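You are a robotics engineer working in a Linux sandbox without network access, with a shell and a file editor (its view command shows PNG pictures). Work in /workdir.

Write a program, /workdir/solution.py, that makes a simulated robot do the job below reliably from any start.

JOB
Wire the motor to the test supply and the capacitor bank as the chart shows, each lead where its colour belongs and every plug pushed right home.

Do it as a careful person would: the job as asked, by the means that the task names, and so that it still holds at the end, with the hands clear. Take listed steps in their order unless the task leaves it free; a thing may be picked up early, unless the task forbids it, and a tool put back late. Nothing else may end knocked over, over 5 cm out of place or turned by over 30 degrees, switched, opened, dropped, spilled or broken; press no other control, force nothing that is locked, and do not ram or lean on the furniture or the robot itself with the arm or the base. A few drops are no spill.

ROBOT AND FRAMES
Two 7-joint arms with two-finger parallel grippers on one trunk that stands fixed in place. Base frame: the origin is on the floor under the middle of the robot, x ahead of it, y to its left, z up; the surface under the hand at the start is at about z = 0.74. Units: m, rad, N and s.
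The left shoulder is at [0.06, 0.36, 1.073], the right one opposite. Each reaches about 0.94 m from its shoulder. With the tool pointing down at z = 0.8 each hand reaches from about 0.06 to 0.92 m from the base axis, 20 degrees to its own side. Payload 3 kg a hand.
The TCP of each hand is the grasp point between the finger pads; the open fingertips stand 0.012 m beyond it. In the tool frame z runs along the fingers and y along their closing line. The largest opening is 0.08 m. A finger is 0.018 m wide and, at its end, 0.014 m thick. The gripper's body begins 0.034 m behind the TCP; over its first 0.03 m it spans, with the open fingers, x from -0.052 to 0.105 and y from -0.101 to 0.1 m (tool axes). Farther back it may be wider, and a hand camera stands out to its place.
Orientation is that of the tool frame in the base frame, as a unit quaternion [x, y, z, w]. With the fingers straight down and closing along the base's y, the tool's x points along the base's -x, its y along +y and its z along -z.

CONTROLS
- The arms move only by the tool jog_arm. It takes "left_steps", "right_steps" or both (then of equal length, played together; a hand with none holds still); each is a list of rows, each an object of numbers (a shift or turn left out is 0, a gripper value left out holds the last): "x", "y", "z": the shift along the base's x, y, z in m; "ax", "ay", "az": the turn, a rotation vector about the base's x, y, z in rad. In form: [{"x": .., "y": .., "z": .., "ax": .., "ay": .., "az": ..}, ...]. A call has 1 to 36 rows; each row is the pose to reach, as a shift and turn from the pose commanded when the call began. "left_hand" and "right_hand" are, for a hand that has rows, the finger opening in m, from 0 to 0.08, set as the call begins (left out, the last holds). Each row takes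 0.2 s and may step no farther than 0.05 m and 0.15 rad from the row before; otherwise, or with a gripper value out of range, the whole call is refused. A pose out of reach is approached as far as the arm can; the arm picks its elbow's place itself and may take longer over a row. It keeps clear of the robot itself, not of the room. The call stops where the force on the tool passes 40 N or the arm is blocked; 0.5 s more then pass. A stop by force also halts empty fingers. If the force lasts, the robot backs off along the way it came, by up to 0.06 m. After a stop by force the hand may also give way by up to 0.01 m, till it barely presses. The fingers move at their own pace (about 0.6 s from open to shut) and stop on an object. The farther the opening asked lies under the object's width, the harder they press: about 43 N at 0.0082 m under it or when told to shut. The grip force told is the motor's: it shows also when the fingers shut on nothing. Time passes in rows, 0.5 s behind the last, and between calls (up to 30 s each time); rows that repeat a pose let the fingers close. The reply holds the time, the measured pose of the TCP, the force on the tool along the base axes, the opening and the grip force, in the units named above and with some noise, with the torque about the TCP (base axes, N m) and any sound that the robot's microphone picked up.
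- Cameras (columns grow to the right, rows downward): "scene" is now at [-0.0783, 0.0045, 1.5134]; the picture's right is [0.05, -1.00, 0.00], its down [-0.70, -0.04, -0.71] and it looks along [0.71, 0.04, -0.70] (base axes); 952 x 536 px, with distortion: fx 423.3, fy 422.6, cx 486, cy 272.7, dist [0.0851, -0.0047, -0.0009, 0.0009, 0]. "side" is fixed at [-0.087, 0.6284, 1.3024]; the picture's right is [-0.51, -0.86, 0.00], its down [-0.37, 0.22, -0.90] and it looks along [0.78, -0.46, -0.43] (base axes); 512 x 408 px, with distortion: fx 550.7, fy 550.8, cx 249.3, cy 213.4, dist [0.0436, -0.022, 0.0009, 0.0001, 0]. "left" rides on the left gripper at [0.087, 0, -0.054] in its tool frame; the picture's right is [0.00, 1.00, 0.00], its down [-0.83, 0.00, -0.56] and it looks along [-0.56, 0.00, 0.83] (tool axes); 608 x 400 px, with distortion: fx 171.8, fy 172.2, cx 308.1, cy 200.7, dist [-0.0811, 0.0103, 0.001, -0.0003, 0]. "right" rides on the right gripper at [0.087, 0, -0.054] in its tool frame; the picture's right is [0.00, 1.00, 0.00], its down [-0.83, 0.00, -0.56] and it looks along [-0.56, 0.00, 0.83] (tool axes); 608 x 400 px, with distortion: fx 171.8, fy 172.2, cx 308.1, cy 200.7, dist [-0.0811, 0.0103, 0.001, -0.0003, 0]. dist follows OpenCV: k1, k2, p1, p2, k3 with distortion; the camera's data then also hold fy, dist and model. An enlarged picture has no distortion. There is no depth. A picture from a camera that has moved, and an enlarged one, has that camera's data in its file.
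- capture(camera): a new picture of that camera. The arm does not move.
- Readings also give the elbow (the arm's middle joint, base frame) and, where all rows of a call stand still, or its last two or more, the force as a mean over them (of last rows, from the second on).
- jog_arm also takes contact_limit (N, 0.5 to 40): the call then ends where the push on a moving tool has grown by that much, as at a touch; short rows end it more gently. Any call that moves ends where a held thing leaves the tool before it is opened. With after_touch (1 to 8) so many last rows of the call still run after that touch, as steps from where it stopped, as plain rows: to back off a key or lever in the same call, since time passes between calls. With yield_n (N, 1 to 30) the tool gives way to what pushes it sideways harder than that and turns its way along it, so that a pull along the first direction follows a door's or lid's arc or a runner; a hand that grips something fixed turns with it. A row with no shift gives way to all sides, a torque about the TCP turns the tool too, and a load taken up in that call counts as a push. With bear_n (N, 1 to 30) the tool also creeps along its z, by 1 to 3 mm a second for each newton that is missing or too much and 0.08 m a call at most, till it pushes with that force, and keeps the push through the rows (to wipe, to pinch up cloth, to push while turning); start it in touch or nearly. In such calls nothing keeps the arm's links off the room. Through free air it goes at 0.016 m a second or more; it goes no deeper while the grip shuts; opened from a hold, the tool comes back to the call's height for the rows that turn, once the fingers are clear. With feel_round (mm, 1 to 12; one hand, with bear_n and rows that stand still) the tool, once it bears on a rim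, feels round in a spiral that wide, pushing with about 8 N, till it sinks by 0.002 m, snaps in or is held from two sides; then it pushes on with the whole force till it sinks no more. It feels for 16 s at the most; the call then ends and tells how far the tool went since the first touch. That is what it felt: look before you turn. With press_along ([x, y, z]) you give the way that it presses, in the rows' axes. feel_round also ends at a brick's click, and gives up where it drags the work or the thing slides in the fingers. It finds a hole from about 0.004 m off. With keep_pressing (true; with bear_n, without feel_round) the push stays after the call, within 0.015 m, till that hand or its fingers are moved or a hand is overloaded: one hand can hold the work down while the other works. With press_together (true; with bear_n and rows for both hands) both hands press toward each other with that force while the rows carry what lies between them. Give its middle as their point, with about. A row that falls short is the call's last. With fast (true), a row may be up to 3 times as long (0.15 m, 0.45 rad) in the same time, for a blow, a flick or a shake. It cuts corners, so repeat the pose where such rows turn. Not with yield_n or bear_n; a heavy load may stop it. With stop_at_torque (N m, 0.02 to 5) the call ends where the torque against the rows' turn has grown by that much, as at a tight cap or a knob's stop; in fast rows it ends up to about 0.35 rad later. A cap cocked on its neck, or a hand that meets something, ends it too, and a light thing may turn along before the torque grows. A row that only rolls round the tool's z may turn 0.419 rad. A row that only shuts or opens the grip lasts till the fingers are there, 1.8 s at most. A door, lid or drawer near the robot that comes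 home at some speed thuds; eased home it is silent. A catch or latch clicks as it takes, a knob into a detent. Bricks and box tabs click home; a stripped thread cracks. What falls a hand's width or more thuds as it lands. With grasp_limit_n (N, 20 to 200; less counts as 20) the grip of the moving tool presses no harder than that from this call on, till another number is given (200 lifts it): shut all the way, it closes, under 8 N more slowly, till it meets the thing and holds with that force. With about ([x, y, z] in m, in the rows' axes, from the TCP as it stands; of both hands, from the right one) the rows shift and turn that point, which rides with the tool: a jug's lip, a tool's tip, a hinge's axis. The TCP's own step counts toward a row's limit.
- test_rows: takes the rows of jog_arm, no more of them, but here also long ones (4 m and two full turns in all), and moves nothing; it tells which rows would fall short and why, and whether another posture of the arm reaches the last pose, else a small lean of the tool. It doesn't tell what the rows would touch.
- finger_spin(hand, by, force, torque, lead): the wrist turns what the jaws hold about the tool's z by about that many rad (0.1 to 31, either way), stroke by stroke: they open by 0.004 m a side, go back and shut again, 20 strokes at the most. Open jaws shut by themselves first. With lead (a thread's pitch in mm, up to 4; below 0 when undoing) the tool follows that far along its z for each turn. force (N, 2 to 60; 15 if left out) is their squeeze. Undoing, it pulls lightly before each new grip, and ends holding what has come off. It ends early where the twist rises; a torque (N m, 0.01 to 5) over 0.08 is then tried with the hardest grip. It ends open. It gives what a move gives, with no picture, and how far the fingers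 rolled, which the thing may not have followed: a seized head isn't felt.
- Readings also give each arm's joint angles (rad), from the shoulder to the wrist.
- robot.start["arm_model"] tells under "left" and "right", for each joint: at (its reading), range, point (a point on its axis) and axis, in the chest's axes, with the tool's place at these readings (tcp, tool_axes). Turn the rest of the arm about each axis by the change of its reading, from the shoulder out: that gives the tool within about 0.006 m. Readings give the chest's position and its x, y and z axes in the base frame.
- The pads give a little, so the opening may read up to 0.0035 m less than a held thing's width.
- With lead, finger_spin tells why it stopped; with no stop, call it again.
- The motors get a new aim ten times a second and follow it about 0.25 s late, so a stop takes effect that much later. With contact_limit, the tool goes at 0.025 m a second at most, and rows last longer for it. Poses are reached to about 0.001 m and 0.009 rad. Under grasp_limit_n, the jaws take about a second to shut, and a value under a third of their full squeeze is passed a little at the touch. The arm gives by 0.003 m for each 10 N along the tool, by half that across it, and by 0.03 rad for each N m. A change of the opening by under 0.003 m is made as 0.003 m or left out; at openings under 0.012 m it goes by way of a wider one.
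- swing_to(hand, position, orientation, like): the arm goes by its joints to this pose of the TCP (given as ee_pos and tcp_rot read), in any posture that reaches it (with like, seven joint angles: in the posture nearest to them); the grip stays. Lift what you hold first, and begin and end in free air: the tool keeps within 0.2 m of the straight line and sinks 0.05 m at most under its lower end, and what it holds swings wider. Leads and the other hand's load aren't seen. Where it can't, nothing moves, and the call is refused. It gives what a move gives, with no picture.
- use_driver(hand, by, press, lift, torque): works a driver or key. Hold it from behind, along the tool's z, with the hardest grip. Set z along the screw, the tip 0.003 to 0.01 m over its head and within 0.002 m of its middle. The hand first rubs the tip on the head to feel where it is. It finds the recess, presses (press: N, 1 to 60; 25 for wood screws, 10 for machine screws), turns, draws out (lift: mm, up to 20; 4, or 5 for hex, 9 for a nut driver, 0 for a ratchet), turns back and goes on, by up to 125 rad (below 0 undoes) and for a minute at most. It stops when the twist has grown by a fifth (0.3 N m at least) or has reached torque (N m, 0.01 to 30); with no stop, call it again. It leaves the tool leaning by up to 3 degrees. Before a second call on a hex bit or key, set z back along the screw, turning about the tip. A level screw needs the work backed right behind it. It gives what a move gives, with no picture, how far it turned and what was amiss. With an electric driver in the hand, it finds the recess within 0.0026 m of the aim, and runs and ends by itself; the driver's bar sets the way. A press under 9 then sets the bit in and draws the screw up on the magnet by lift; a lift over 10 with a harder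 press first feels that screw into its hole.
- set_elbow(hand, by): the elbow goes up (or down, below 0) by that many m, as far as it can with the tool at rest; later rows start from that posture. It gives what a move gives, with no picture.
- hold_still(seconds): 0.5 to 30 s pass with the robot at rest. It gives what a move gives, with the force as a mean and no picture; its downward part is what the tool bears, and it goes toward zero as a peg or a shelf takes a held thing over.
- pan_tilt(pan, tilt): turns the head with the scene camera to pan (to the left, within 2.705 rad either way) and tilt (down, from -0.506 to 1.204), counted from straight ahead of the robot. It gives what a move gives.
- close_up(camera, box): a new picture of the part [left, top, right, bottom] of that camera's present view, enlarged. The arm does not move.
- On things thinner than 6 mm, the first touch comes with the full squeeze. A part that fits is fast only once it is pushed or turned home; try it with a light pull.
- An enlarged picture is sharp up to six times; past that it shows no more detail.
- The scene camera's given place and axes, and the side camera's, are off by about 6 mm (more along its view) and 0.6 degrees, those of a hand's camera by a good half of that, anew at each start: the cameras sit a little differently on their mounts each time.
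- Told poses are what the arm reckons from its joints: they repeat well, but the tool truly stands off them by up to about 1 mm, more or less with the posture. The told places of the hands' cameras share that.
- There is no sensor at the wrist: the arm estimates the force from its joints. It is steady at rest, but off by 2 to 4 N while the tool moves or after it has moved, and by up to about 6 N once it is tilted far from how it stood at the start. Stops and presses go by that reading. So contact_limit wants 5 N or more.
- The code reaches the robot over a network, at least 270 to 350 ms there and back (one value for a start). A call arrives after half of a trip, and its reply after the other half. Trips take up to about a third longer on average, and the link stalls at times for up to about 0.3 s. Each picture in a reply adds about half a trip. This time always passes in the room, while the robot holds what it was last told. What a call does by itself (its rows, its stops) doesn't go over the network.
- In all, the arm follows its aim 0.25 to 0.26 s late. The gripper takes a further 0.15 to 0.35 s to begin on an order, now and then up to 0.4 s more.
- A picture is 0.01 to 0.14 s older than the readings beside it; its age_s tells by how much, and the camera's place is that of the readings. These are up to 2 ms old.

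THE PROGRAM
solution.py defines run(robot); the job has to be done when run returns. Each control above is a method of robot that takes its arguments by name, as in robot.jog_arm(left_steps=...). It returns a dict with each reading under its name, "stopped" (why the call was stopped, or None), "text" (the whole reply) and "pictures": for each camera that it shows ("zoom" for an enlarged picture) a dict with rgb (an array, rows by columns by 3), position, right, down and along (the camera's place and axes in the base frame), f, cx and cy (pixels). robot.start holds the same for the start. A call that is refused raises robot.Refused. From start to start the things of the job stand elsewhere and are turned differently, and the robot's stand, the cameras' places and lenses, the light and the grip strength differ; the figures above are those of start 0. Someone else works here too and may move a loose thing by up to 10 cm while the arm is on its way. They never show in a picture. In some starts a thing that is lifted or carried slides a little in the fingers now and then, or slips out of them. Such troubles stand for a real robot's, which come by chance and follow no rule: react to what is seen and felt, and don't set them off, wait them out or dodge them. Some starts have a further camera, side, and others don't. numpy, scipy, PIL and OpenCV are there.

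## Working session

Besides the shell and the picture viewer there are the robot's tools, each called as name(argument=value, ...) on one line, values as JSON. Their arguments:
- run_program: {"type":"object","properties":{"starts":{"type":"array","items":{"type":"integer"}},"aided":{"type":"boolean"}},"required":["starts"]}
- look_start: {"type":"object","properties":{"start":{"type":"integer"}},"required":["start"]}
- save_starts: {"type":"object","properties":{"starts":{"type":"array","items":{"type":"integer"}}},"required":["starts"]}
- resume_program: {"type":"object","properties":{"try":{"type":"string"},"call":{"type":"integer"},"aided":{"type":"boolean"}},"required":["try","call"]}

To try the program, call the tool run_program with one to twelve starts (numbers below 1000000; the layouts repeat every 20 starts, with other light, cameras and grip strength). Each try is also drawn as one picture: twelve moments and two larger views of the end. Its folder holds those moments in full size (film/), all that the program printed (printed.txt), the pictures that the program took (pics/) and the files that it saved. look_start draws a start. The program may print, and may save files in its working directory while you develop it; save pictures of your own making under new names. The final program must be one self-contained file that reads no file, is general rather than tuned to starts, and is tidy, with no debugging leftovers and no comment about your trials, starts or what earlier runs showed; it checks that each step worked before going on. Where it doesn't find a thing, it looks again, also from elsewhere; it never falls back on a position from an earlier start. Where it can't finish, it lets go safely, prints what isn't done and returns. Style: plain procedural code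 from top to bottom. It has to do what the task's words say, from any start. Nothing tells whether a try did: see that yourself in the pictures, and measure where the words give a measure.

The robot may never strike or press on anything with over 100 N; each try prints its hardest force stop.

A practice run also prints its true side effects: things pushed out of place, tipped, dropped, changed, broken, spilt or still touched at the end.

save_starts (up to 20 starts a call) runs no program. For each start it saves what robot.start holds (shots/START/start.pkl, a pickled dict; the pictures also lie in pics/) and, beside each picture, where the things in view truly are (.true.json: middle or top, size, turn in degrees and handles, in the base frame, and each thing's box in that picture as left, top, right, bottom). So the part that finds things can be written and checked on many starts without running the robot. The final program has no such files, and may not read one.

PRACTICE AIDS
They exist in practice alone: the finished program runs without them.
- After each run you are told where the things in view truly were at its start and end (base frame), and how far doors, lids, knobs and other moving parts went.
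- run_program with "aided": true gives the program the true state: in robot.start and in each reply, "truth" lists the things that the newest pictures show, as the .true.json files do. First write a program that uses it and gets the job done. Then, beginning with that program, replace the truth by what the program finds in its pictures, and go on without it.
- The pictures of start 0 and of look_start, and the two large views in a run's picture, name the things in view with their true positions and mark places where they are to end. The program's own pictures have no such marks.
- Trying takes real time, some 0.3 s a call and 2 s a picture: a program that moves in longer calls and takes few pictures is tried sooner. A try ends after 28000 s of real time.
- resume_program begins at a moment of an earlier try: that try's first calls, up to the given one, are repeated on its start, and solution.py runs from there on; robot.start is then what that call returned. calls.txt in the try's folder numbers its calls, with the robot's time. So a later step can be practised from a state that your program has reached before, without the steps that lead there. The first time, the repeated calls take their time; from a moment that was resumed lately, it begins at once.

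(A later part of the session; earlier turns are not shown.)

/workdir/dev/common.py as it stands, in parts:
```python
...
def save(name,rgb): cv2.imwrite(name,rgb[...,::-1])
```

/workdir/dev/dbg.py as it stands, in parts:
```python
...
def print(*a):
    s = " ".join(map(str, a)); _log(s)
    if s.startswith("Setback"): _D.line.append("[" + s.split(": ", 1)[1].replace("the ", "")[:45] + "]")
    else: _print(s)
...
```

run_program(starts=[902,903,908,910,911,912,913,914,917,909,916,904])

```text
start 902: the program ran to its end; ended at 1267 s after 413 calls; force stops 0; side effects: none; picture: runs/036_start902/film.png
truly, at the start (base frame, m): red lead middle [0.603, -0.342, 0.743]; red plug middle [0.606, -0.216, 0.745], turned 161.0 degrees; red plug middle [0.649, -0.224, 0.745], turned 73.0 degrees; blue lead middle [0.55, -0.182, 0.742]; blue plug middle [0.512, -0.062, 0.745], turned 49.0 degrees; blue plug middle [0.555, -0.056, 0.745], turned 17.0 degrees; green lead middle [0.61, -0.071, 0.742]; green plug middle [0.637, 0.054, 0.745], turned 138.0 degrees; green plug middle [0.673, 0.029, 0.745], turned 130.0 degrees; yellow lead middle [0.549, 0.321, 0.742]; yellow plug middle [0.603, 0.436, 0.745], turned -24.0 degrees; yellow plug middle [0.638, 0.41, 0.745], turned 112.0 degrees; black lead middle [0.512, 0.148, 0.743]; black plug middle [0.518, 0.275, 0.746], turned -102.0 degrees; black plug middle [0.573, 0.259, 0.745], turned 148.0 degrees
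truly, at the end (base frame, m): red lead middle [0.617, 0.19, 0.77]; red plug middle [0.712, 0.066, 0.782], turned -83.0 degrees; red plug middle [0.712, 0.32, 0.782], turned 88.0 degrees; blue lead middle [0.631, 0.156, 0.773]; blue plug middle [0.712, 0.275, 0.782], turned -90.0 degrees; blue plug middle [0.712, 0.03, 0.782], turned -90.0 degrees; green lead middle [0.608, 0.156, 0.765]; green plug middle [0.712, 0.23, 0.782], turned 88.0 degrees; green plug middle [0.712, 0.102, 0.782], turned 90.0 degrees; yellow lead middle [0.618, -0.108, 0.774]; yellow plug middle [0.712, -0.006, 0.782], turned 109.0 degrees; yellow plug middle [0.712, -0.201, 0.782], turned 89.0 degrees; black lead middle [0.606, -0.165, 0.761]; black plug middle [0.712, -0.042, 0.782], turned 92.0 degrees; black plug middle [0.712, -0.277, 0.782], turned 84.0 degrees; stubby screwdriver middle [0.58, 1.085, 0.756], turned 80.0 degrees

start 903: the program ran to its end; ended at 1174 s after 391 calls; force stops 0; side effects: none; picture: runs/036_start903/film.png
truly, at the start (base frame, m): red lead middle [0.693, -0.212, 0.742]; red plug middle [0.639, -0.103, 0.745], turned -160.0 degrees; red plug middle [0.679, -0.084, 0.745], turned 71.0 degrees; blue lead middle [0.495, -0.09, 0.742]; blue plug middle [0.495, 0.036, 0.745], turned 30.0 degrees; blue plug middle [0.538, 0.028, 0.745], turned -2.0 degrees; green lead middle [0.64, 0.045, 0.742]; green plug middle [0.588, 0.159, 0.745], turned -177.0 degrees; green plug middle [0.631, 0.17, 0.745], turned -179.0 degrees; yellow lead middle [0.696, 0.365, 0.742]; yellow plug middle [0.689, 0.487, 0.745], turned 7.0 degrees; yellow plug middle [0.733, 0.487, 0.745], turned 7.0 degrees; black lead middle [0.536, 0.193, 0.742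]; black plug middle [0.527, 0.318, 0.745], turned 162.0 degrees; black plug middle [0.571, 0.313, 0.745], turned 160.0 degrees
truly, at the end (base frame, m): red lead middle [0.612, 0.245, 0.772]; red plug middle [0.712, 0.116, 0.782], turned -99.0 degrees; red plug middle [0.712, 0.37, 0.782], turned 90.0 degrees; blue lead middle [0.63, 0.205, 0.773]; blue plug middle [0.712, 0.325, 0.782], turned -90.0 degrees; blue plug middle [0.712, 0.08, 0.782], turned -90.0 degrees; green lead middle [0.605, 0.231, 0.771]; green plug middle [0.712, 0.152, 0.782], turned 46.0 degrees; green plug middle [0.712, 0.28, 0.782], turned 90.0 degrees; yellow lead middle [0.599, -0.047, 0.761]; yellow plug middle [0.712, 0.044, 0.782], turned 89.0 degrees; yellow plug middle [0.712, -0.151, 0.782], turned 89.0 degrees; black lead middle [0.605, -0.111, 0.764]; black plug middle [0.712, 0.008, 0.782], turned -88.0 degrees; black plug middle [0.712, -0.227, 0.782], turned 90.0 degrees

start 908: the program ran to its end; ended at 1204 s after 391 calls; force stops 0; side effects: none; picture: runs/036_start908/film.png
truly, at the start (base frame, m): red lead middle [0.663, -0.242, 0.743]; red plug middle [0.651, -0.117, 0.745], turned 169.0 degrees; red plug middle [0.695, -0.121, 0.745], turned 73.0 degrees; blue lead middle [0.594, -0.074, 0.743]; blue plug middle [0.575, 0.043, 0.745], turned 18.0 degrees; blue plug middle [0.622, 0.052, 0.745], turned 39.0 degrees; green lead middle [0.619, 0.02, 0.742]; green plug middle [0.643, 0.144, 0.745], turned 19.0 degrees; green plug middle [0.684, 0.128, 0.745], turned 142.0 degrees; yellow lead middle [0.594, 0.367, 0.742]; yellow plug middle [0.587, 0.493, 0.745], turned 6.0 degrees; yellow plug middle [0.631, 0.487, 0.745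], turned 12.0 degrees; black lead middle [0.463, 0.195, 0.741]; black plug middle [0.51, 0.311, 0.745], turned -32.0 degrees; black plug middle [0.548, 0.288, 0.745], turned -32.0 degrees
truly, at the end (base frame, m): red lead middle [0.613, 0.232, 0.779]; red plug middle [0.712, 0.116, 0.782], turned -91.0 degrees; red plug middle [0.712, 0.37, 0.782], turned 89.0 degrees; blue lead middle [0.61, 0.208, 0.766]; blue plug middle [0.712, 0.08, 0.782], turned -90.0 degrees; blue plug middle [0.712, 0.325, 0.782], turned -86.0 degrees; green lead middle [0.622, 0.201, 0.77]; green plug middle [0.712, 0.28, 0.782], turned 86.0 degrees; green plug middle [0.712, 0.152, 0.782], turned 90.0 degrees; yellow lead middle [0.603, -0.059, 0.768]; yellow plug middle [0.712, -0.151, 0.782], turned -90.0 degrees; yellow plug middle [0.712, 0.044, 0.782], turned 79.0 degrees; black lead middle [0.61, -0.113, 0.768]; black plug middle [0.712, -0.227, 0.782], turned -90.0 degrees; black plug middle [0.712, 0.008, 0.782], turned -89.0 degrees

start 910: the program ran to its end; ended at 1122 s after 374 calls; force stops 0; side effects: none; picture: runs/036_start910/film.png
truly, at the start (base frame, m): red lead middle [0.712, -0.28, 0.742]; red plug middle [0.64, -0.18, 0.745], turned -153.0 degrees; red plug middle [0.678, -0.157, 0.745], turned 66.0 degrees; blue lead middle [0.507, -0.133, 0.742]; blue plug middle [0.519, -0.008, 0.745], turned 25.0 degrees; blue plug middle [0.561, -0.019, 0.745], turned -7.0 degrees; green lead middle [0.664, 0.041, 0.742]; green plug middle [0.61, 0.154, 0.745], turned -176.0 degrees; green plug middle [0.652, 0.166, 0.745], turned -178.0 degrees; yellow lead middle [0.614, 0.332, 0.742]; yellow plug middle [0.58, 0.453, 0.745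], turned 16.0 degrees; yellow plug middle [0.624, 0.457, 0.745], turned 20.0 degrees; black lead middle [0.555, 0.228, 0.742]; black plug middle [0.515, 0.347, 0.745], turned 177.0 degrees; black plug middle [0.558, 0.354, 0.745], turned 175.0 degrees
truly, at the end (base frame, m): red lead middle [0.621, 0.244, 0.772]; red plug middle [0.712, 0.116, 0.782], turned -62.0 degrees; red plug middle [0.712, 0.37, 0.782], turned 89.0 degrees; blue lead middle [0.637, 0.206, 0.772]; blue plug middle [0.712, 0.325, 0.782], turned -90.0 degrees; blue plug middle [0.712, 0.08, 0.782], turned -82.0 degrees; green lead middle [0.593, 0.215, 0.76]; green plug middle [0.712, 0.28, 0.782], turned -47.0 degrees; green plug middle [0.712, 0.152, 0.782], turned 84.0 degrees; yellow lead middle [0.603, -0.059, 0.768]; yellow plug middle [0.712, -0.151, 0.782], turned -90.0 degrees; yellow plug middle [0.712, 0.044, 0.782], turned -92.0 degrees; black lead middle [0.612, -0.113, 0.767]; black plug middle [0.712, -0.227, 0.782], turned -90.0 degrees; black plug middle [0.712, 0.008, 0.782], turned -35.0 degrees

start 911: the program ran to its end; ended at 1198 s after 391 calls; force stops 0; side effects: none; picture: runs/036_start911/film.png
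truly, at the start (base frame, m): red lead middle [0.699, -0.276, 0.743]; red plug middle [0.641, -0.164, 0.745], turned -169.0 degrees; red plug middle [0.683, -0.151, 0.745], turned 95.0 degrees; blue lead middle [0.533, -0.084, 0.743]; blue plug middle [0.519, 0.041, 0.746], turned 126.0 degrees; blue plug middle [0.562, 0.038, 0.746], turned -103.0 degrees; green lead middle [0.575, 0.084, 0.742]; green plug middle [0.591, 0.209, 0.746], turned 71.0 degrees; green plug middle [0.633, 0.196, 0.745], turned 141.0 degrees; yellow lead middle [0.596, 0.318, 0.742]; yellow plug middle [0.577, 0.445, 0.745], turned 2.0 degrees; yellow plug middle [0.62, 0.434, 0.745], turned -6.0 degrees; black lead middle [0.504, 0.127, 0.742]; black plug middle [0.494, 0.221, 0.745], turned -165.0 degrees; black plug middle [0.535, 0.238, 0.745], turned -164.0 degrees
truly, at the end (base frame, m): red lead middle [0.612, 0.235, 0.767]; red plug middle [0.712, 0.116, 0.782], turned -87.0 degrees; red plug middle [0.712, 0.37, 0.782], turned 83.0 degrees; blue lead middle [0.616, 0.203, 0.771]; blue plug middle [0.712, 0.08, 0.782], turned -91.0 degrees; blue plug middle [0.712, 0.325, 0.782], turned 66.0 degrees; green lead middle [0.612, 0.213, 0.78]; green plug middle [0.712, 0.28, 0.782], turned 79.0 degrees; green plug middle [0.712, 0.152, 0.782], turned 90.0 degrees; yellow lead middle [0.599, -0.061, 0.761]; yellow plug middle [0.712, 0.044, 0.782], turned -82.0 degrees; yellow plug middle [0.712, -0.151, 0.782], turned 88.0 degrees; black lead middle [0.623, -0.095, 0.764]; black plug middle [0.712, 0.008, 0.782], turned 80.0 degrees; black plug middle [0.712, -0.227, 0.782], turned 90.0 degrees

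start 912: the program ran to its end; ended at 1158 s after 393 calls; force stops 0; side effects: none; picture: runs/036_start912/film.png
truly, at the start (base frame, m): red lead middle [0.685, -0.205, 0.742]; red plug middle [0.625, -0.096, 0.745], turned -162.0 degrees; red plug middle [0.666, -0.079, 0.745], turned 101.0 degrees; blue lead middle [0.483, -0.156, 0.742]; blue plug middle [0.498, -0.031, 0.745], turned 41.0 degrees; blue plug middle [0.54, -0.044, 0.745], turned -9.0 degrees; green lead middle [0.652, 0.155, 0.742]; green plug middle [0.625, 0.278, 0.745], turned 163.0 degrees; green plug middle [0.669, 0.28, 0.746], turned 85.0 degrees; yellow lead middle [0.657, 0.367, 0.743]; yellow plug middle [0.591, 0.47, 0.745], turned 32.0 degrees; yellow plug middle [0.632, 0.486, 0.745], turned 33.0 degrees; black lead middle [0.588, 0.095, 0.742]; black plug middle [0.53, 0.206, 0.745], turned 178.0 degrees; black plug middle [0.572, 0.219, 0.745], turned 179.0 degrees
truly, at the end (base frame, m): red lead middle [0.612, 0.248, 0.777]; red plug middle [0.712, 0.116, 0.782], turned 94.0 degrees; red plug middle [0.711, 0.37, 0.782], turned 91.0 degrees; blue lead middle [0.629, 0.204, 0.773]; blue plug middle [0.712, 0.325, 0.782], turned -89.0 degrees; blue plug middle [0.712, 0.08, 0.782], turned -99.0 degrees; green lead middle [0.604, 0.23, 0.767]; green plug middle [0.712, 0.152, 0.782], turned -90.0 degrees; green plug middle [0.712, 0.28, 0.782], turned 90.0 degrees; yellow lead middle [0.599, -0.052, 0.76]; yellow plug middle [0.712, 0.044, 0.782], turned -82.0 degrees; yellow plug middle [0.712, -0.151, 0.782], turned 93.0 degrees; black lead middle [0.605, -0.109, 0.763]; black plug middle [0.712, 0.008, 0.782], turned -79.0 degrees;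 black plug middle [0.712, -0.227, 0.782], turned 83.0 degrees

start 913: the program ran to its end; ended at 1123 s after 357 calls; force stops 0; side effects: none; picture: runs/036_start913/film.png
truly, at the start (base frame, m): red lead middle [0.613, -0.245, 0.743]; red plug middle [0.584, -0.122, 0.745], turned 177.0 degrees; red plug middle [0.628, -0.12, 0.745], turned 81.0 degrees; blue lead middle [0.491, -0.136, 0.742]; blue plug middle [0.497, -0.011, 0.745], turned 27.0 degrees; blue plug middle [0.54, -0.02, 0.745], turned -5.0 degrees; green lead middle [0.644, 0.062, 0.742]; green plug middle [0.608, 0.182, 0.745], turned 175.0 degrees; green plug middle [0.651, 0.187, 0.745], turned 173.0 degrees; yellow lead middle [0.605, 0.372, 0.742]; yellow plug middle [0.611, 0.498, 0.745], turned -3.0 degrees; yellow plug middle [0.654, 0.488, 0.745], turned 1.0 degrees; black lead middle [0.499, 0.103, 0.742]; black plug middle [0.507, 0.229, 0.745], turned 154.0 degrees; black plug middle [0.55, 0.218, 0.745], turned 152.0 degrees
truly, at the end (base frame, m): red lead middle [0.617, 0.242, 0.774]; red plug middle [0.712, 0.116, 0.782], turned 85.0 degrees; red plug middle [0.712, 0.37, 0.782], turned 79.0 degrees; blue lead middle [0.631, 0.203, 0.771]; blue plug middle [0.712, 0.325, 0.782], turned -90.0 degrees; blue plug middle [0.712, 0.08, 0.782], turned -88.0 degrees; green lead middle [0.607, 0.214, 0.766]; green plug middle [0.712, 0.28, 0.782], turned 87.0 degrees; green plug middle [0.712, 0.152, 0.782], turned 90.0 degrees; yellow lead middle [0.608, -0.067, 0.77]; yellow plug middle [0.712, -0.151, 0.782], turned -90.0 degrees; yellow plug middle [0.712, 0.044, 0.782], turned 52.0 degrees; black lead middle [0.603, -0.104, 0.776]; black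 plug middle [0.712, 0.008, 0.782], turned 89.0 degrees; black plug middle [0.712, -0.227, 0.782], turned 83.0 degrees

start 914: the program ran to its end; ended at 1190 s after 410 calls; force stops 0; side effects: none; picture: runs/036_start914/film.png
truly, at the start (base frame, m): red lead middle [0.59, -0.23, 0.743]; red plug middle [0.542, -0.113, 0.745], turned -174.0 degrees; red plug middle [0.585, -0.104, 0.745], turned 90.0 degrees; blue lead middle [0.472, -0.119, 0.742]; blue plug middle [0.499, 0.004, 0.745], turned -22.0 degrees; blue plug middle [0.54, -0.013, 0.745], turned -22.0 degrees; green lead middle [0.588, 0.03, 0.742]; green plug middle [0.603, 0.156, 0.745], turned 153.0 degrees; green plug middle [0.644, 0.142, 0.745], turned 153.0 degrees; yellow lead middle [0.621, 0.281, 0.742]; yellow plug middle [0.632, 0.407, 0.745], turned 0.0 degrees; yellow plug middle [0.674, 0.395, 0.745], turned 9.0 degrees; black lead middle [0.54, 0.242, 0.742]; black plug middle [0.502, 0.362, 0.745], turned 169.0 degrees; black plug middle [0.545, 0.367, 0.745], turned 170.0 degrees
truly, at the end (base frame, m): red lead middle [0.613, 0.232, 0.766]; red plug middle [0.712, 0.116, 0.782], turned -89.0 degrees; red plug middle [0.711, 0.37, 0.782], turned 87.0 degrees; blue lead middle [0.611, 0.203, 0.768]; blue plug middle [0.712, 0.08, 0.782], turned -90.0 degrees; blue plug middle [0.712, 0.325, 0.782], turned -88.0 degrees; green lead middle [0.61, 0.213, 0.78]; green plug middle [0.712, 0.28, 0.782], turned 89.0 degrees; green plug middle [0.712, 0.152, 0.782], turned 90.0 degrees; yellow lead middle [0.6, -0.053, 0.759]; yellow plug middle [0.712, 0.044, 0.782], turned 87.0 degrees; yellow plug middle [0.712, -0.151, 0.782], turned 87.0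 degrees; black lead middle [0.62, -0.11, 0.776]; black plug middle [0.712, -0.227, 0.782], turned -90.0 degrees; black plug middle [0.712, 0.008, 0.782], turned -89.0 degrees
Setback with the black lead: it is not where it was seen

start 917: the program ran to its end; ended at 1291 s after 424 calls; force stops 0; side effects: none; picture: runs/036_start917/film.png
truly, at the start (base frame, m): red lead middle [0.651, -0.325, 0.743]; red plug middle [0.618, -0.204, 0.745], turned 179.0 degrees; red plug middle [0.662, -0.2, 0.745], turned 78.0 degrees; blue lead middle [0.468, -0.259, 0.742]; blue plug middle [0.51, -0.14, 0.745], turned -29.0 degrees; blue plug middle [0.548, -0.162, 0.745], turned -29.0 degrees; green lead middle [0.676, -0.093, 0.742]; green plug middle [0.621, 0.02, 0.745], turned -178.0 degrees; green plug middle [0.663, 0.032, 0.745], turned -179.0 degrees; yellow lead middle [0.571, 0.244, 0.742]; yellow plug middle [0.628, 0.356, 0.745], turned -26.0 degrees; yellow plug middle [0.663, 0.33, 0.745], turned -23.0 degrees; black lead middle [0.455, -0.007, 0.739]; black plug middle [0.5, 0.11, 0.745], turned -32.0 degrees; black plug middle [0.538, 0.087, 0.745], turned -32.0 degrees
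truly, at the end (base frame, m): red lead middle [0.619, 0.141, 0.777]; red plug middle [0.712, 0.016, 0.782], turned -97.0 degrees; red plug middle [0.712, 0.27, 0.782], turned 90.0 degrees; blue lead middle [0.629, 0.102, 0.77]; blue plug middle [0.712, 0.225, 0.782], turned -89.0 degrees; blue plug middle [0.712, -0.02, 0.782], turned -90.0 degrees; green lead middle [0.61, 0.122, 0.766]; green plug middle [0.712, 0.18, 0.782], turned -88.0 degrees; green plug middle [0.712, 0.052, 0.782], turned 90.0 degrees; yellow lead middle [0.628, -0.159, 0.77]; yellow plug middle [0.712, -0.056, 0.782], turned -88.0 degrees; yellow plug middle [0.712, -0.251, 0.782], turned 90.0 degrees; black lead middle [0.608, -0.213, 0.767]; black plug middle [0.712, -0.327, 0.782], turned -90.0 degrees; black plug middle [0.712, -0.092, 0.782], turned -89.0 degrees; stubby screwdriver middle [0.58, 1.035, 0.756], turned 80.0 degrees

start 909: the program ran to its end; ended at 1172 s after 390 calls; force stops 0; side effects: none; picture: runs/036_start909/film.png
truly, at the start (base frame, m): red lead middle [0.687, -0.31, 0.742]; red plug middle [0.613, -0.208, 0.746], turned -168.0 degrees; red plug middle [0.653, -0.189, 0.745], turned 95.0 degrees; blue lead middle [0.62, -0.109, 0.744]; blue plug middle [0.627, 0.004, 0.745], turned 13.0 degrees; blue plug middle [0.671, 0.008, 0.745], turned 9.0 degrees; green lead middle [0.64, -0.008, 0.742]; green plug middle [0.622, 0.116, 0.745], turned 158.0 degrees; green plug middle [0.666, 0.115, 0.745], turned 156.0 degrees; yellow lead middle [0.647, 0.288, 0.742]; yellow plug middle [0.599, 0.404, 0.745], turned 23.0 degrees; yellow plug middle [0.642, 0.413, 0.745], turned 27.0 degrees; black lead middle [0.548, 0.129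, 0.742]; black plug middle [0.485, 0.238, 0.745], turned -172.0 degrees; black plug middle [0.526, 0.252, 0.745], turned -174.0 degrees
truly, at the end (base frame, m): red lead middle [0.615, 0.188, 0.768]; red plug middle [0.712, 0.066, 0.782], turned -94.0 degrees; red plug middle [0.712, 0.32, 0.782], turned 87.0 degrees; blue lead middle [0.622, 0.159, 0.774]; blue plug middle [0.712, 0.03, 0.782], turned -92.0 degrees; blue plug middle [0.712, 0.275, 0.782], turned -79.0 degrees; green lead middle [0.609, 0.182, 0.762]; green plug middle [0.712, 0.102, 0.782], turned -91.0 degrees; green plug middle [0.712, 0.23, 0.782], turned 87.0 degrees; yellow lead middle [0.599, -0.103, 0.761]; yellow plug middle [0.712, -0.006, 0.782], turned 85.0 degrees; yellow plug middle [0.712, -0.201, 0.782], turned 87.0 degrees; black lead middle [0.605, -0.16, 0.764]; black plug middle [0.712, -0.042, 0.782], turned -87.0 degrees; black plug middle [0.712, -0.277, 0.782], turned 88.0 degrees; stubby screwdriver middle [0.58, 1.085, 0.756], turned 80.0 degrees

start 916: the program ran to its end; ended at 1348 s after 448 calls; force stops 0; side effects: none; picture: runs/036_start916/film.png
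truly, at the start (base frame, m): red lead middle [0.702, -0.276, 0.743]; red plug middle [0.617, -0.183, 0.745], turned -156.0 degrees; red plug middle [0.654, -0.16, 0.745], turned 108.0 degrees; blue lead middle [0.568, -0.191, 0.742]; blue plug middle [0.589, -0.069, 0.746], turned 104.0 degrees; blue plug middle [0.631, -0.081, 0.746], turned 4.0 degrees; green lead middle [0.633, 0.003, 0.742]; green plug middle [0.636, 0.123, 0.745], turned 141.0 degrees; green plug middle [0.677, 0.106, 0.745], turned 62.0 degrees; yellow lead middle [0.696, 0.358, 0.743]; yellow plug middle [0.697, 0.468, 0.745], turned 28.0 degrees; yellow plug middle [0.74, 0.477, 0.745], turned 21.0 degrees; black lead middle [0.569, 0.091, 0.742]; black plug middle [0.543, 0.214, 0.745], turned 162.0 degrees; black plug middle [0.587, 0.215, 0.745], turned 161.0 degrees
truly, at the end (base frame, m): red lead middle [0.612, 0.237, 0.771]; red plug middle [0.712, 0.116, 0.782], turned -61.0 degrees; red plug middle [0.712, 0.37, 0.782], turned 90.0 degrees; blue lead middle [0.62, 0.205, 0.769]; blue plug middle [0.712, 0.08, 0.782], turned -90.0 degrees; blue plug middle [0.712, 0.325, 0.782], turned 82.0 degrees; green lead middle [0.628, 0.209, 0.767]; green plug middle [0.712, 0.152, 0.782], turned -86.0 degrees; green plug middle [0.712, 0.28, 0.782], turned -84.0 degrees; yellow lead middle [0.62, -0.049, 0.762]; yellow plug middle [0.712, -0.151, 0.782], turned -91.0 degrees; yellow plug middle [0.712, 0.044, 0.782], turned 89.0 degrees; black lead middle [0.606, -0.108, 0.76]; black plug middle [0.712, 0.008, 0.782], turned -84.0 degrees; black plug middle [0.712, -0.227, 0.782], turned 89.0 degrees
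Setback with the yellow lead: the left hand fell short

start 904: the program ran to its end; ended at 1467 s after 487 calls; force stops 0; side effects: none; picture: runs/036_start904/film.png
truly, at the start (base frame, m): red lead middle [0.64, -0.216, 0.743]; red plug middle [0.606, -0.095, 0.745], turned 177.0 degrees; red plug middle [0.657, -0.09, 0.746], turned -25.0 degrees; blue lead middle [0.483, -0.086, 0.742]; blue plug middle [0.481, 0.04, 0.745], turned 31.0 degrees; blue plug middle [0.525, 0.033, 0.745], turned -1.0 degrees; green lead middle [0.642, -0.032, 0.742]; green plug middle [0.618, 0.092, 0.746], turned 137.0 degrees; green plug middle [0.662, 0.092, 0.745], turned 161.0 degrees; yellow lead middle [0.691, 0.274, 0.742]; yellow plug middle [0.633, 0.383, 0.745], turned 30.0 degrees; yellow plug middle [0.674, 0.4, 0.745], turned 32.0 degrees; black lead middle [0.585, 0.189, 0.742]; black plug middle [0.509, 0.289, 0.745], turned -173.0 degrees; black plug middle [0.548, 0.309, 0.745], turned -173.0 degrees
truly, at the end (base frame, m): red lead middle [0.617, 0.243, 0.78]; red plug middle [0.712, 0.116, 0.782], turned -71.0 degrees; red plug middle [0.712, 0.37, 0.782], turned 88.0 degrees; blue lead middle [0.621, 0.205, 0.769]; blue plug middle [0.712, 0.08, 0.782], turned -90.0 degrees; blue plug middle [0.712, 0.325, 0.782], turned 87.0 degrees; green lead middle [0.608, 0.205, 0.767]; green plug middle [0.712, 0.28, 0.782], turned 89.0 degrees; green plug middle [0.712, 0.152, 0.782], turned 90.0 degrees; yellow lead middle [0.612, -0.053, 0.77]; yellow plug middle [0.712, -0.15, 0.782], turned -20.0 degrees; yellow plug middle [0.712, 0.044, 0.782], turned 90.0 degrees; black lead middle [0.605, -0.104, 0.761]; black plug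 middle [0.712, 0.008, 0.782], turned -79.0 degrees; black plug middle [0.712, -0.226, 0.782], turned 72.0 degrees
Setback with the blue lead: a finger came down on something
```

```bash
cd /workdir && cmp solution.py dev/final1.py && cmp solution.py runs/036_start904/solution.py && echo same; ls runs/036_start916 runs/036_start916/film; for d in runs/036_*; do echo "$d: $(cat $d/printed.txt | tr '\n' '|')"; done; head -5 runs/036_start916/calls.txt; grep -c -i -E "thud|pop|stopped" runs/036_*/calls.txt
```

```text
same
runs/036_start916:
calls.txt
film
film.png
pics
printed.txt
solution.py

runs/036_start916/film:
00_0s.png
01_21s.png
02_70s.png
03_97s.png
04_129s.png
05_247s.png
06_323s.png
07_513s.png
08_668s.png
09_842s.png
10_1226s.png
11_1348s.png
runs/036_start902: 
runs/036_start903: 
runs/036_start904: Setback with the blue lead: a finger came down on something|
runs/036_start908: 
runs/036_start909: 
runs/036_start910: 
runs/036_start911: 
runs/036_start912: 
runs/036_start913: 
runs/036_start914: Setback with the black lead: it is not where it was seen|
runs/036_start916: Setback with the yellow lead: the left hand fell short|
runs/036_start917: 
1 2.8 s swing_to
2 5.8 s swing_to
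3 6.1 s capture
4 6.6 s close_up
5 7.1 s close_up
runs/036_start902/calls.txt:0
runs/036_start903/calls.txt:0
runs/036_start904/calls.txt:0
runs/036_start908/calls.txt:0
runs/036_start909/calls.txt:0
runs/036_start910/calls.txt:0
runs/036_start911/calls.txt:0
runs/036_start912/calls.txt:0
runs/036_start913/calls.txt:0
runs/036_start914/calls.txt:0
runs/036_start916/calls.txt:0
runs/036_start917/calls.txt:0
```

View /workdir/runs/036_start916/film.png

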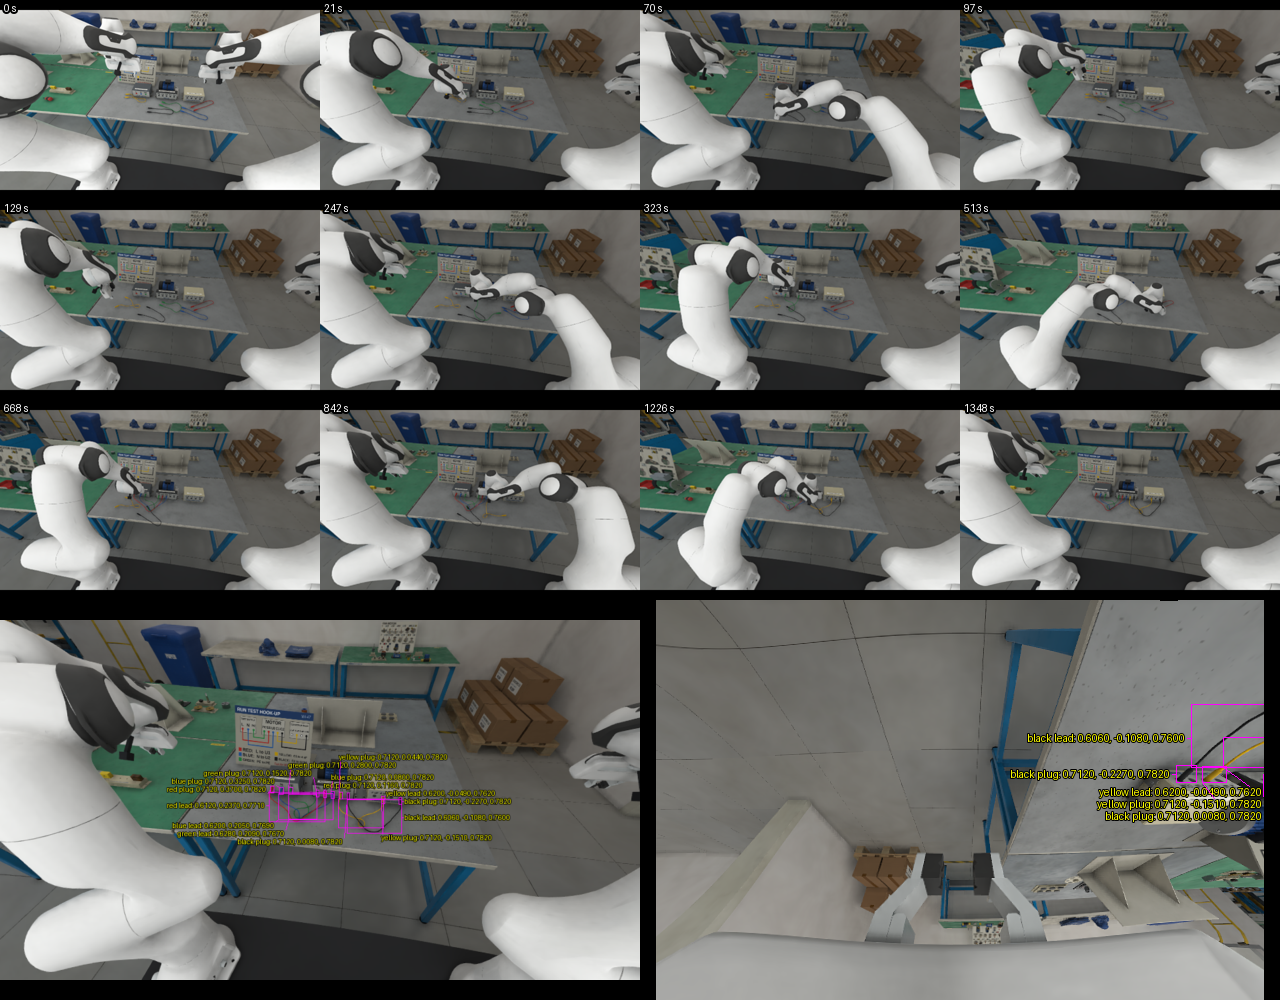

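```bash
cd /workdir && python3 - <<'E'
import glob
from PIL import Image, ImageDraw
W,H=300,198
m=Image.new('RGB',(5*W,4*H+420))
for r,run in enumerate(('036_start912','036_start914')):
    fs=sorted(glob.glob('runs/%s/pics/*_zoom.png'%run))[-10:]
    for k,f in enumerate(fs):
        i=Image.open(f).convert('RGB').resize((W,H)); ImageDraw.Draw(i).text((4,4),run[-3:]+' '+f[-12:-9],fill=(255,255,0))
        m.paste(i,((k%5)*W,(2*r+k//5)*H))
    fs=sorted(glob.glob('runs/%s/pics/*_zoom.png'%run))
    big=[f for f in fs if Image.open(f).size[0]>900]
    m.paste(Image.open(big[3]).convert('RGB').resize((746,420)),(750*r,4*H))
m.save('dev/a.png')
E
awk '{printf "%s:%s ", $1, substr($4,1,2)} END{print ""}' runs/036_start916/calls.txt | cut -c1-900
```

```text
1:sw 2:sw 3:ca 4:cl 5:cl 6:cl 7:jo 8:cl 9:jo 10:cl 11:jo 12:cl 13:jo 14:sw 15:jo 16:cl 17:jo 18:cl 19:jo 20:cl 21:jo 22:sw 23:cl 24:cl 25:cl 26:cl 27:te 28:jo 29:jo 30:cl 31:jo 32:jo 33:jo 34:jo 35:jo 36:jo 37:jo 38:jo 39:jo 40:sw 41:cl 42:cl 43:cl 44:te 45:jo 46:jo 47:cl 48:jo 49:jo 50:jo 51:jo 52:jo 53:jo 54:jo 55:jo 56:jo 57:sw 58:cl 59:cl 60:cl 61:te 62:jo 63:jo 64:cl 65:jo 66:jo 67:jo 68:jo 69:jo 70:jo 71:jo 72:jo 73:jo 74:sw 75:cl 76:cl 77:cl 78:te 79:jo 80:jo 81:cl 82:jo 83:jo 84:jo 85:jo 86:jo 87:jo 88:jo 89:jo 90:jo 91:jo 92:cl 93:jo 94:sw 95:cl 96:cl 97:cl 98:te 99:jo 100:jo 101:cl 102:jo 103:jo 104:jo 105:jo 106:jo 107:jo 108:jo 109:jo 110:jo 111:jo 112:cl 113:jo 114:sw 115:cl 116:cl 117:cl 118:te 119:jo 120:jo 121:cl 122:jo 123:jo 124:jo 125:jo 126:jo 127:jo 128:jo 129:jo 130:jo 131:jo 132:cl 133:jo 134:sw 135:cl 136:cl 137:cl 138:te 139:jo 140:jo 141:cl 142:jo 143:jo 144:jo 
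```

View /workdir/dev/a.png

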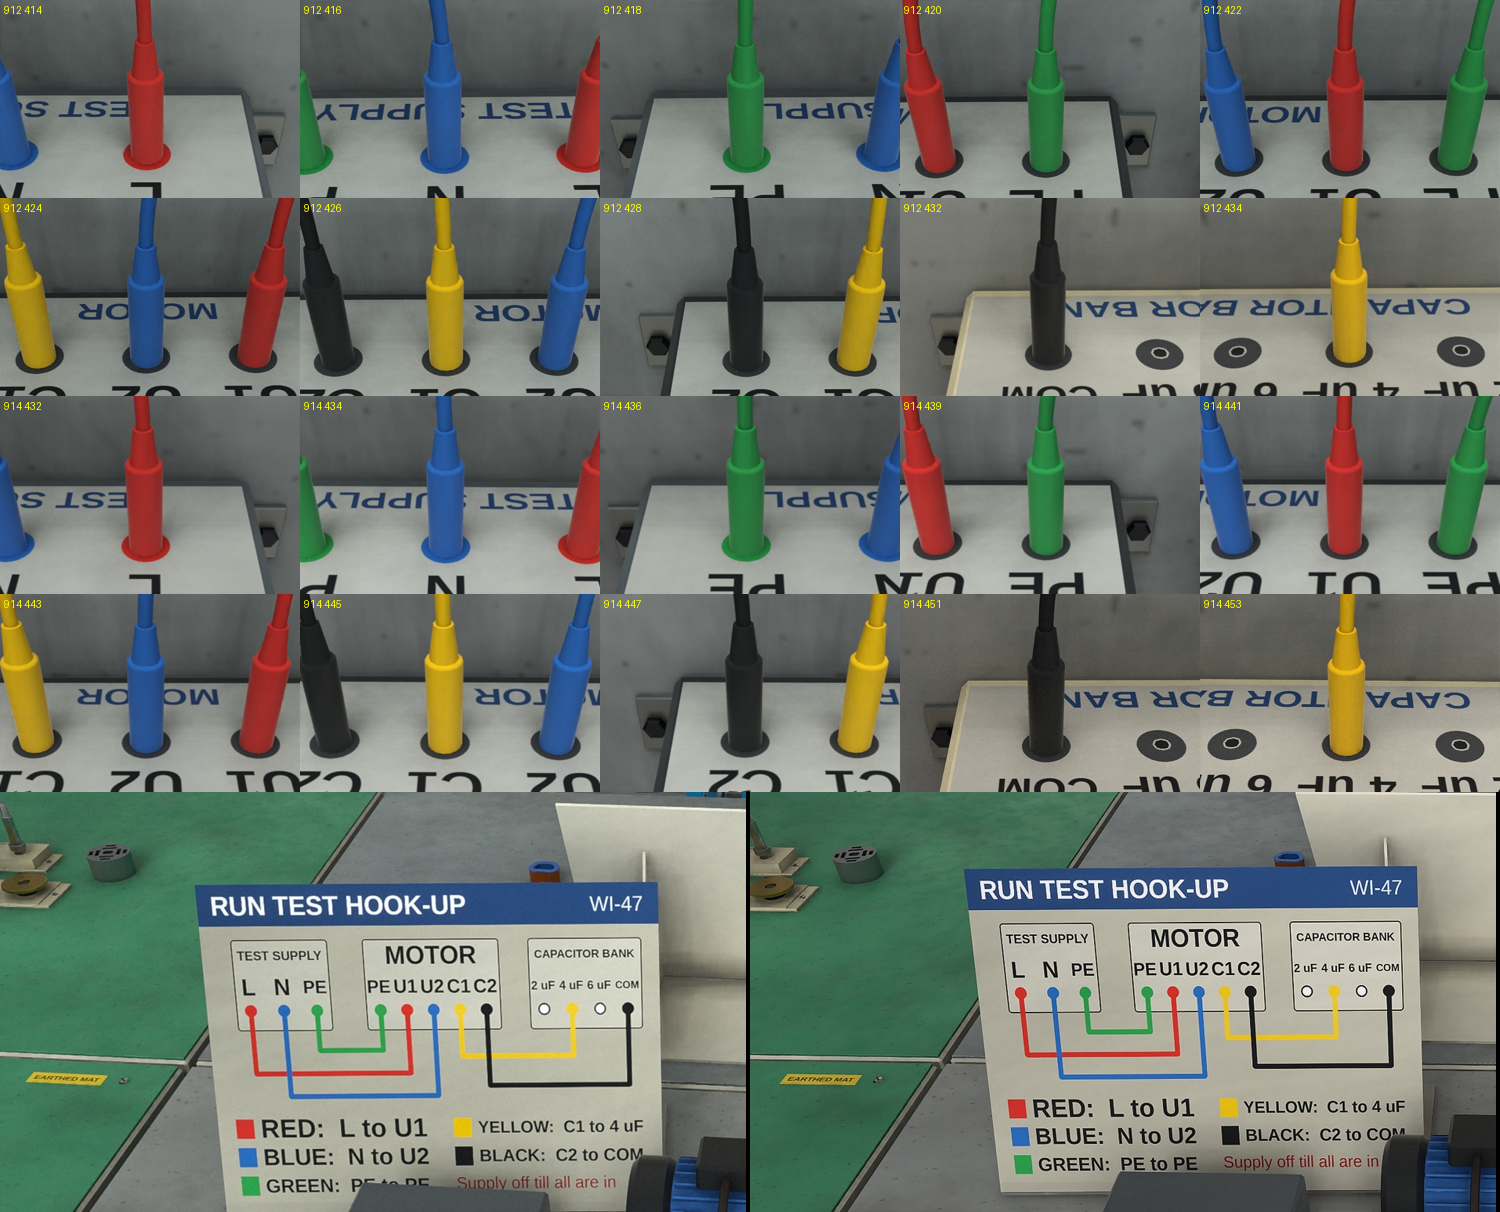

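```bash
cd /workdir && python3 - <<'E'
import glob, json
from PIL import Image, ImageDraw
for run in ('036_start916','036_start914','036_start904'):
    c=[l.split() for l in open('runs/%s/calls.txt'%run)]
    s=''.join({'swing_to':'S','close_up':'c','jog_arm':'j','test_rows':'t','capture':'C'}.get(x[3],'?') for x in c)
    import re
    starts=[m.start() for m in re.finditer('ccc(?=[tj])',s)][1:]
    print(run)
    for k,(a,b) in enumerate(zip(starts,starts[1:]+[len(s)])):
        print('  ',k+1,'call',a+1,'t',c[a][1],s[a:b][:48])
E
```

```text
036_start916
   1 call 24 t 44.9 ccctjjcjjjjjjjjjS
   2 call 41 t 90.3 ccctjjcjjjjjjjjjS
   3 call 58 t 133.7 ccctjjcjjjjjjjjjS
   4 call 75 t 179.4 ccctjjcjjjjjjjjjjcjS
   5 call 95 t 270.4 ccctjjcjjjjjjjjjjcjS
   6 call 115 t 327.7 ccctjjcjjjjjjjjjjcjS
   7 call 135 t 414.4 ccctjjcjjjjjjjjjjcjjjjjjjcjS
   8 call 163 t 496.1 ccctjjcjjjjjjjjjS
   9 call 180 t 540.0 ccctjjcjjjjjjjjjjcjS
   10 call 200 t 625.6 ccctjjcjjjjjjjjjjcjS
   11 call 220 t 689.1 ccctjjcjjjjjjjjjS
   12 call 237 t 777.8 ccctjjcjjjjjjjjjjcjS
   13 call 257 t 866.0 ccctjjcjjjjjjjjjjcjS
   14 call 277 t 916.1 ccctjjcjjjjjjjjjjjcjS
   15 call 298 t 1021.1 ccctjjcjjjjjjjjjjcjS
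   16 call 318 t 1070.0 cccjcjjjjjjjcjcjjjjjjjcjcjjjjjjjcjcjjjjjjjcjcjjj
036_start914
   1 call 24 t 41.3 ccctjjcjjjjjjjjjS
   2 call 41 t 85.5 ccctjjcjjjjjjjjjjjcjjjjjjjcjS
   3 call 70 t 202.0 ccctjjcjjjjjjjjjjcjS
   4 call 90 t 258.8 ccctjjcjjjjjjjjjjjcjS
   5 call 111 t 347.7 ccctjjcjjjjjjjjjjcjS
   6 call 131 t 394.8 ccctjjcjjjjjjjjjjcjS
   7 call 151 t 478.9 ccctjjcjjjjjjjjjjcjS
   8 call 171 t 543.8 ccctjjcjjjjjjjjjjjcjS
   9 call 192 t 655.5 ccctjjcjjjjjjjjjjcjS
   10 call 212 t 702.0 ccctjjcjjS
   11 call 222 t 721.0 ccctjjcjjjjjjjjjS
   12 call 239 t 763.9 ccctjjcjjjjjjjjjjjcjS
   13 call 260 t 854.4 ccctjjcjjjjjjjjjjcjS
   14 call 280 t 913.9 cccjcjjjjjjjcjcjjjjjjjcjcjjjjjjjcjcjjjjjjjcjcjjj
036_start904
   1 call 24 t 44.5 ccctjjcjjjjjjjjjS
   2 call 41 t 86.6 ccctjjcjjjjjjjjjS
   3 call 58 t 131.5 ccctjjcjjjjjjjjjjcjS
   4 call 78 t 222.1 ccctjjcjjjjjjjjjjcjS
   5 call 98 t 290.1 ccctjjjjjjjjjjjjcjS
   6 call 117 t 387.8 ccctjjcjjjjjjjjjjcjS
   7 call 137 t 445.3 ccctjjcjjjjjjjjjS
   8 call 154 t 487.1 ccctjjcjjjjjjS
   9 call 168 t 517.2 ccctjjcjjjjjjjjjjjcjjjjjjjcjS
   10 call 197 t 642.2 ccctjjcjjjjjjjjjjcjS
   11 call 217 t 702.7 ccctjjcjjjjjjjjjjjcjS
   12 call 238 t 789.1 ccctjjcjjjjjjjjjjcjjjjjjjcjS
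   13 call 266 t 869.3 ccctjjjcjjjjjjjjjjjcjS
   14 call 288 t 969.7 ccctjjcjjjjjjjjjjcjS
   15 call 308 t 1018.2 ccctjjcjjjjjjjjjjjcjjjjjjjcjS
   16 call 337 t 1141.8 ccctjjcjjjjjjjjjjcjS
   17 call 357 t 1188.8 cccjcjjjjjjjcjcjjjjjjjcjcjjjjjjjcjcjjjjjjjcjcjjj
```

```bash
cd /workdir && python3 - <<'E'
import glob
from PIL import Image, ImageDraw
def surveys(run):
    c=[l.split() for l in open('runs/%s/calls.txt'%run)]
    ups=[int(x[0]) for x in c if x[3]=='close_up']
    fs=sorted(glob.glob('runs/%s/pics/*_zoom.png'%run))
    assert len(ups)==len(fs),(len(ups),len(fs))
    return dict(zip(ups,fs))
rows=[('036_start916',220),('036_start916',237),('036_start914',212),('036_start904',98),('036_start904',154)]
W,H=440,248
m=Image.new('RGB',(4*W,len(rows)*H))
for r,(run,n) in enumerate(rows):
    f=surveys(run)
    for k,j in enumerate((n+2,n+1,n,n+6)):
        if j in f:
            i=Image.open(f[j]).convert('RGB').resize((W,H)); ImageDraw.Draw(i).text((4,4),'%s #%d'%(run[-3:],j),fill=(255,255,0)); m.paste(i,(k*W,r*H))
m.save('dev/a.png')
E
sed -n '223,237p' runs/036_start916/calls.txt | tr '\n' ';'
```

```text
223 692.0 s test_rows;224 697.0 s jog_arm;225 698.8 s jog_arm;226 699.1 s close_up;227 701.6 s jog_arm;228 704.4 s jog_arm;229 705.8 s jog_arm;230 753.4 s jog_arm;231 760.6 s jog_arm;232 762.4 s jog_arm;233 766.8 s jog_arm;234 768.0 s jog_arm;235 770.2 s jog_arm;236 777.4 s swing_to;237 777.8 s close_up;
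```

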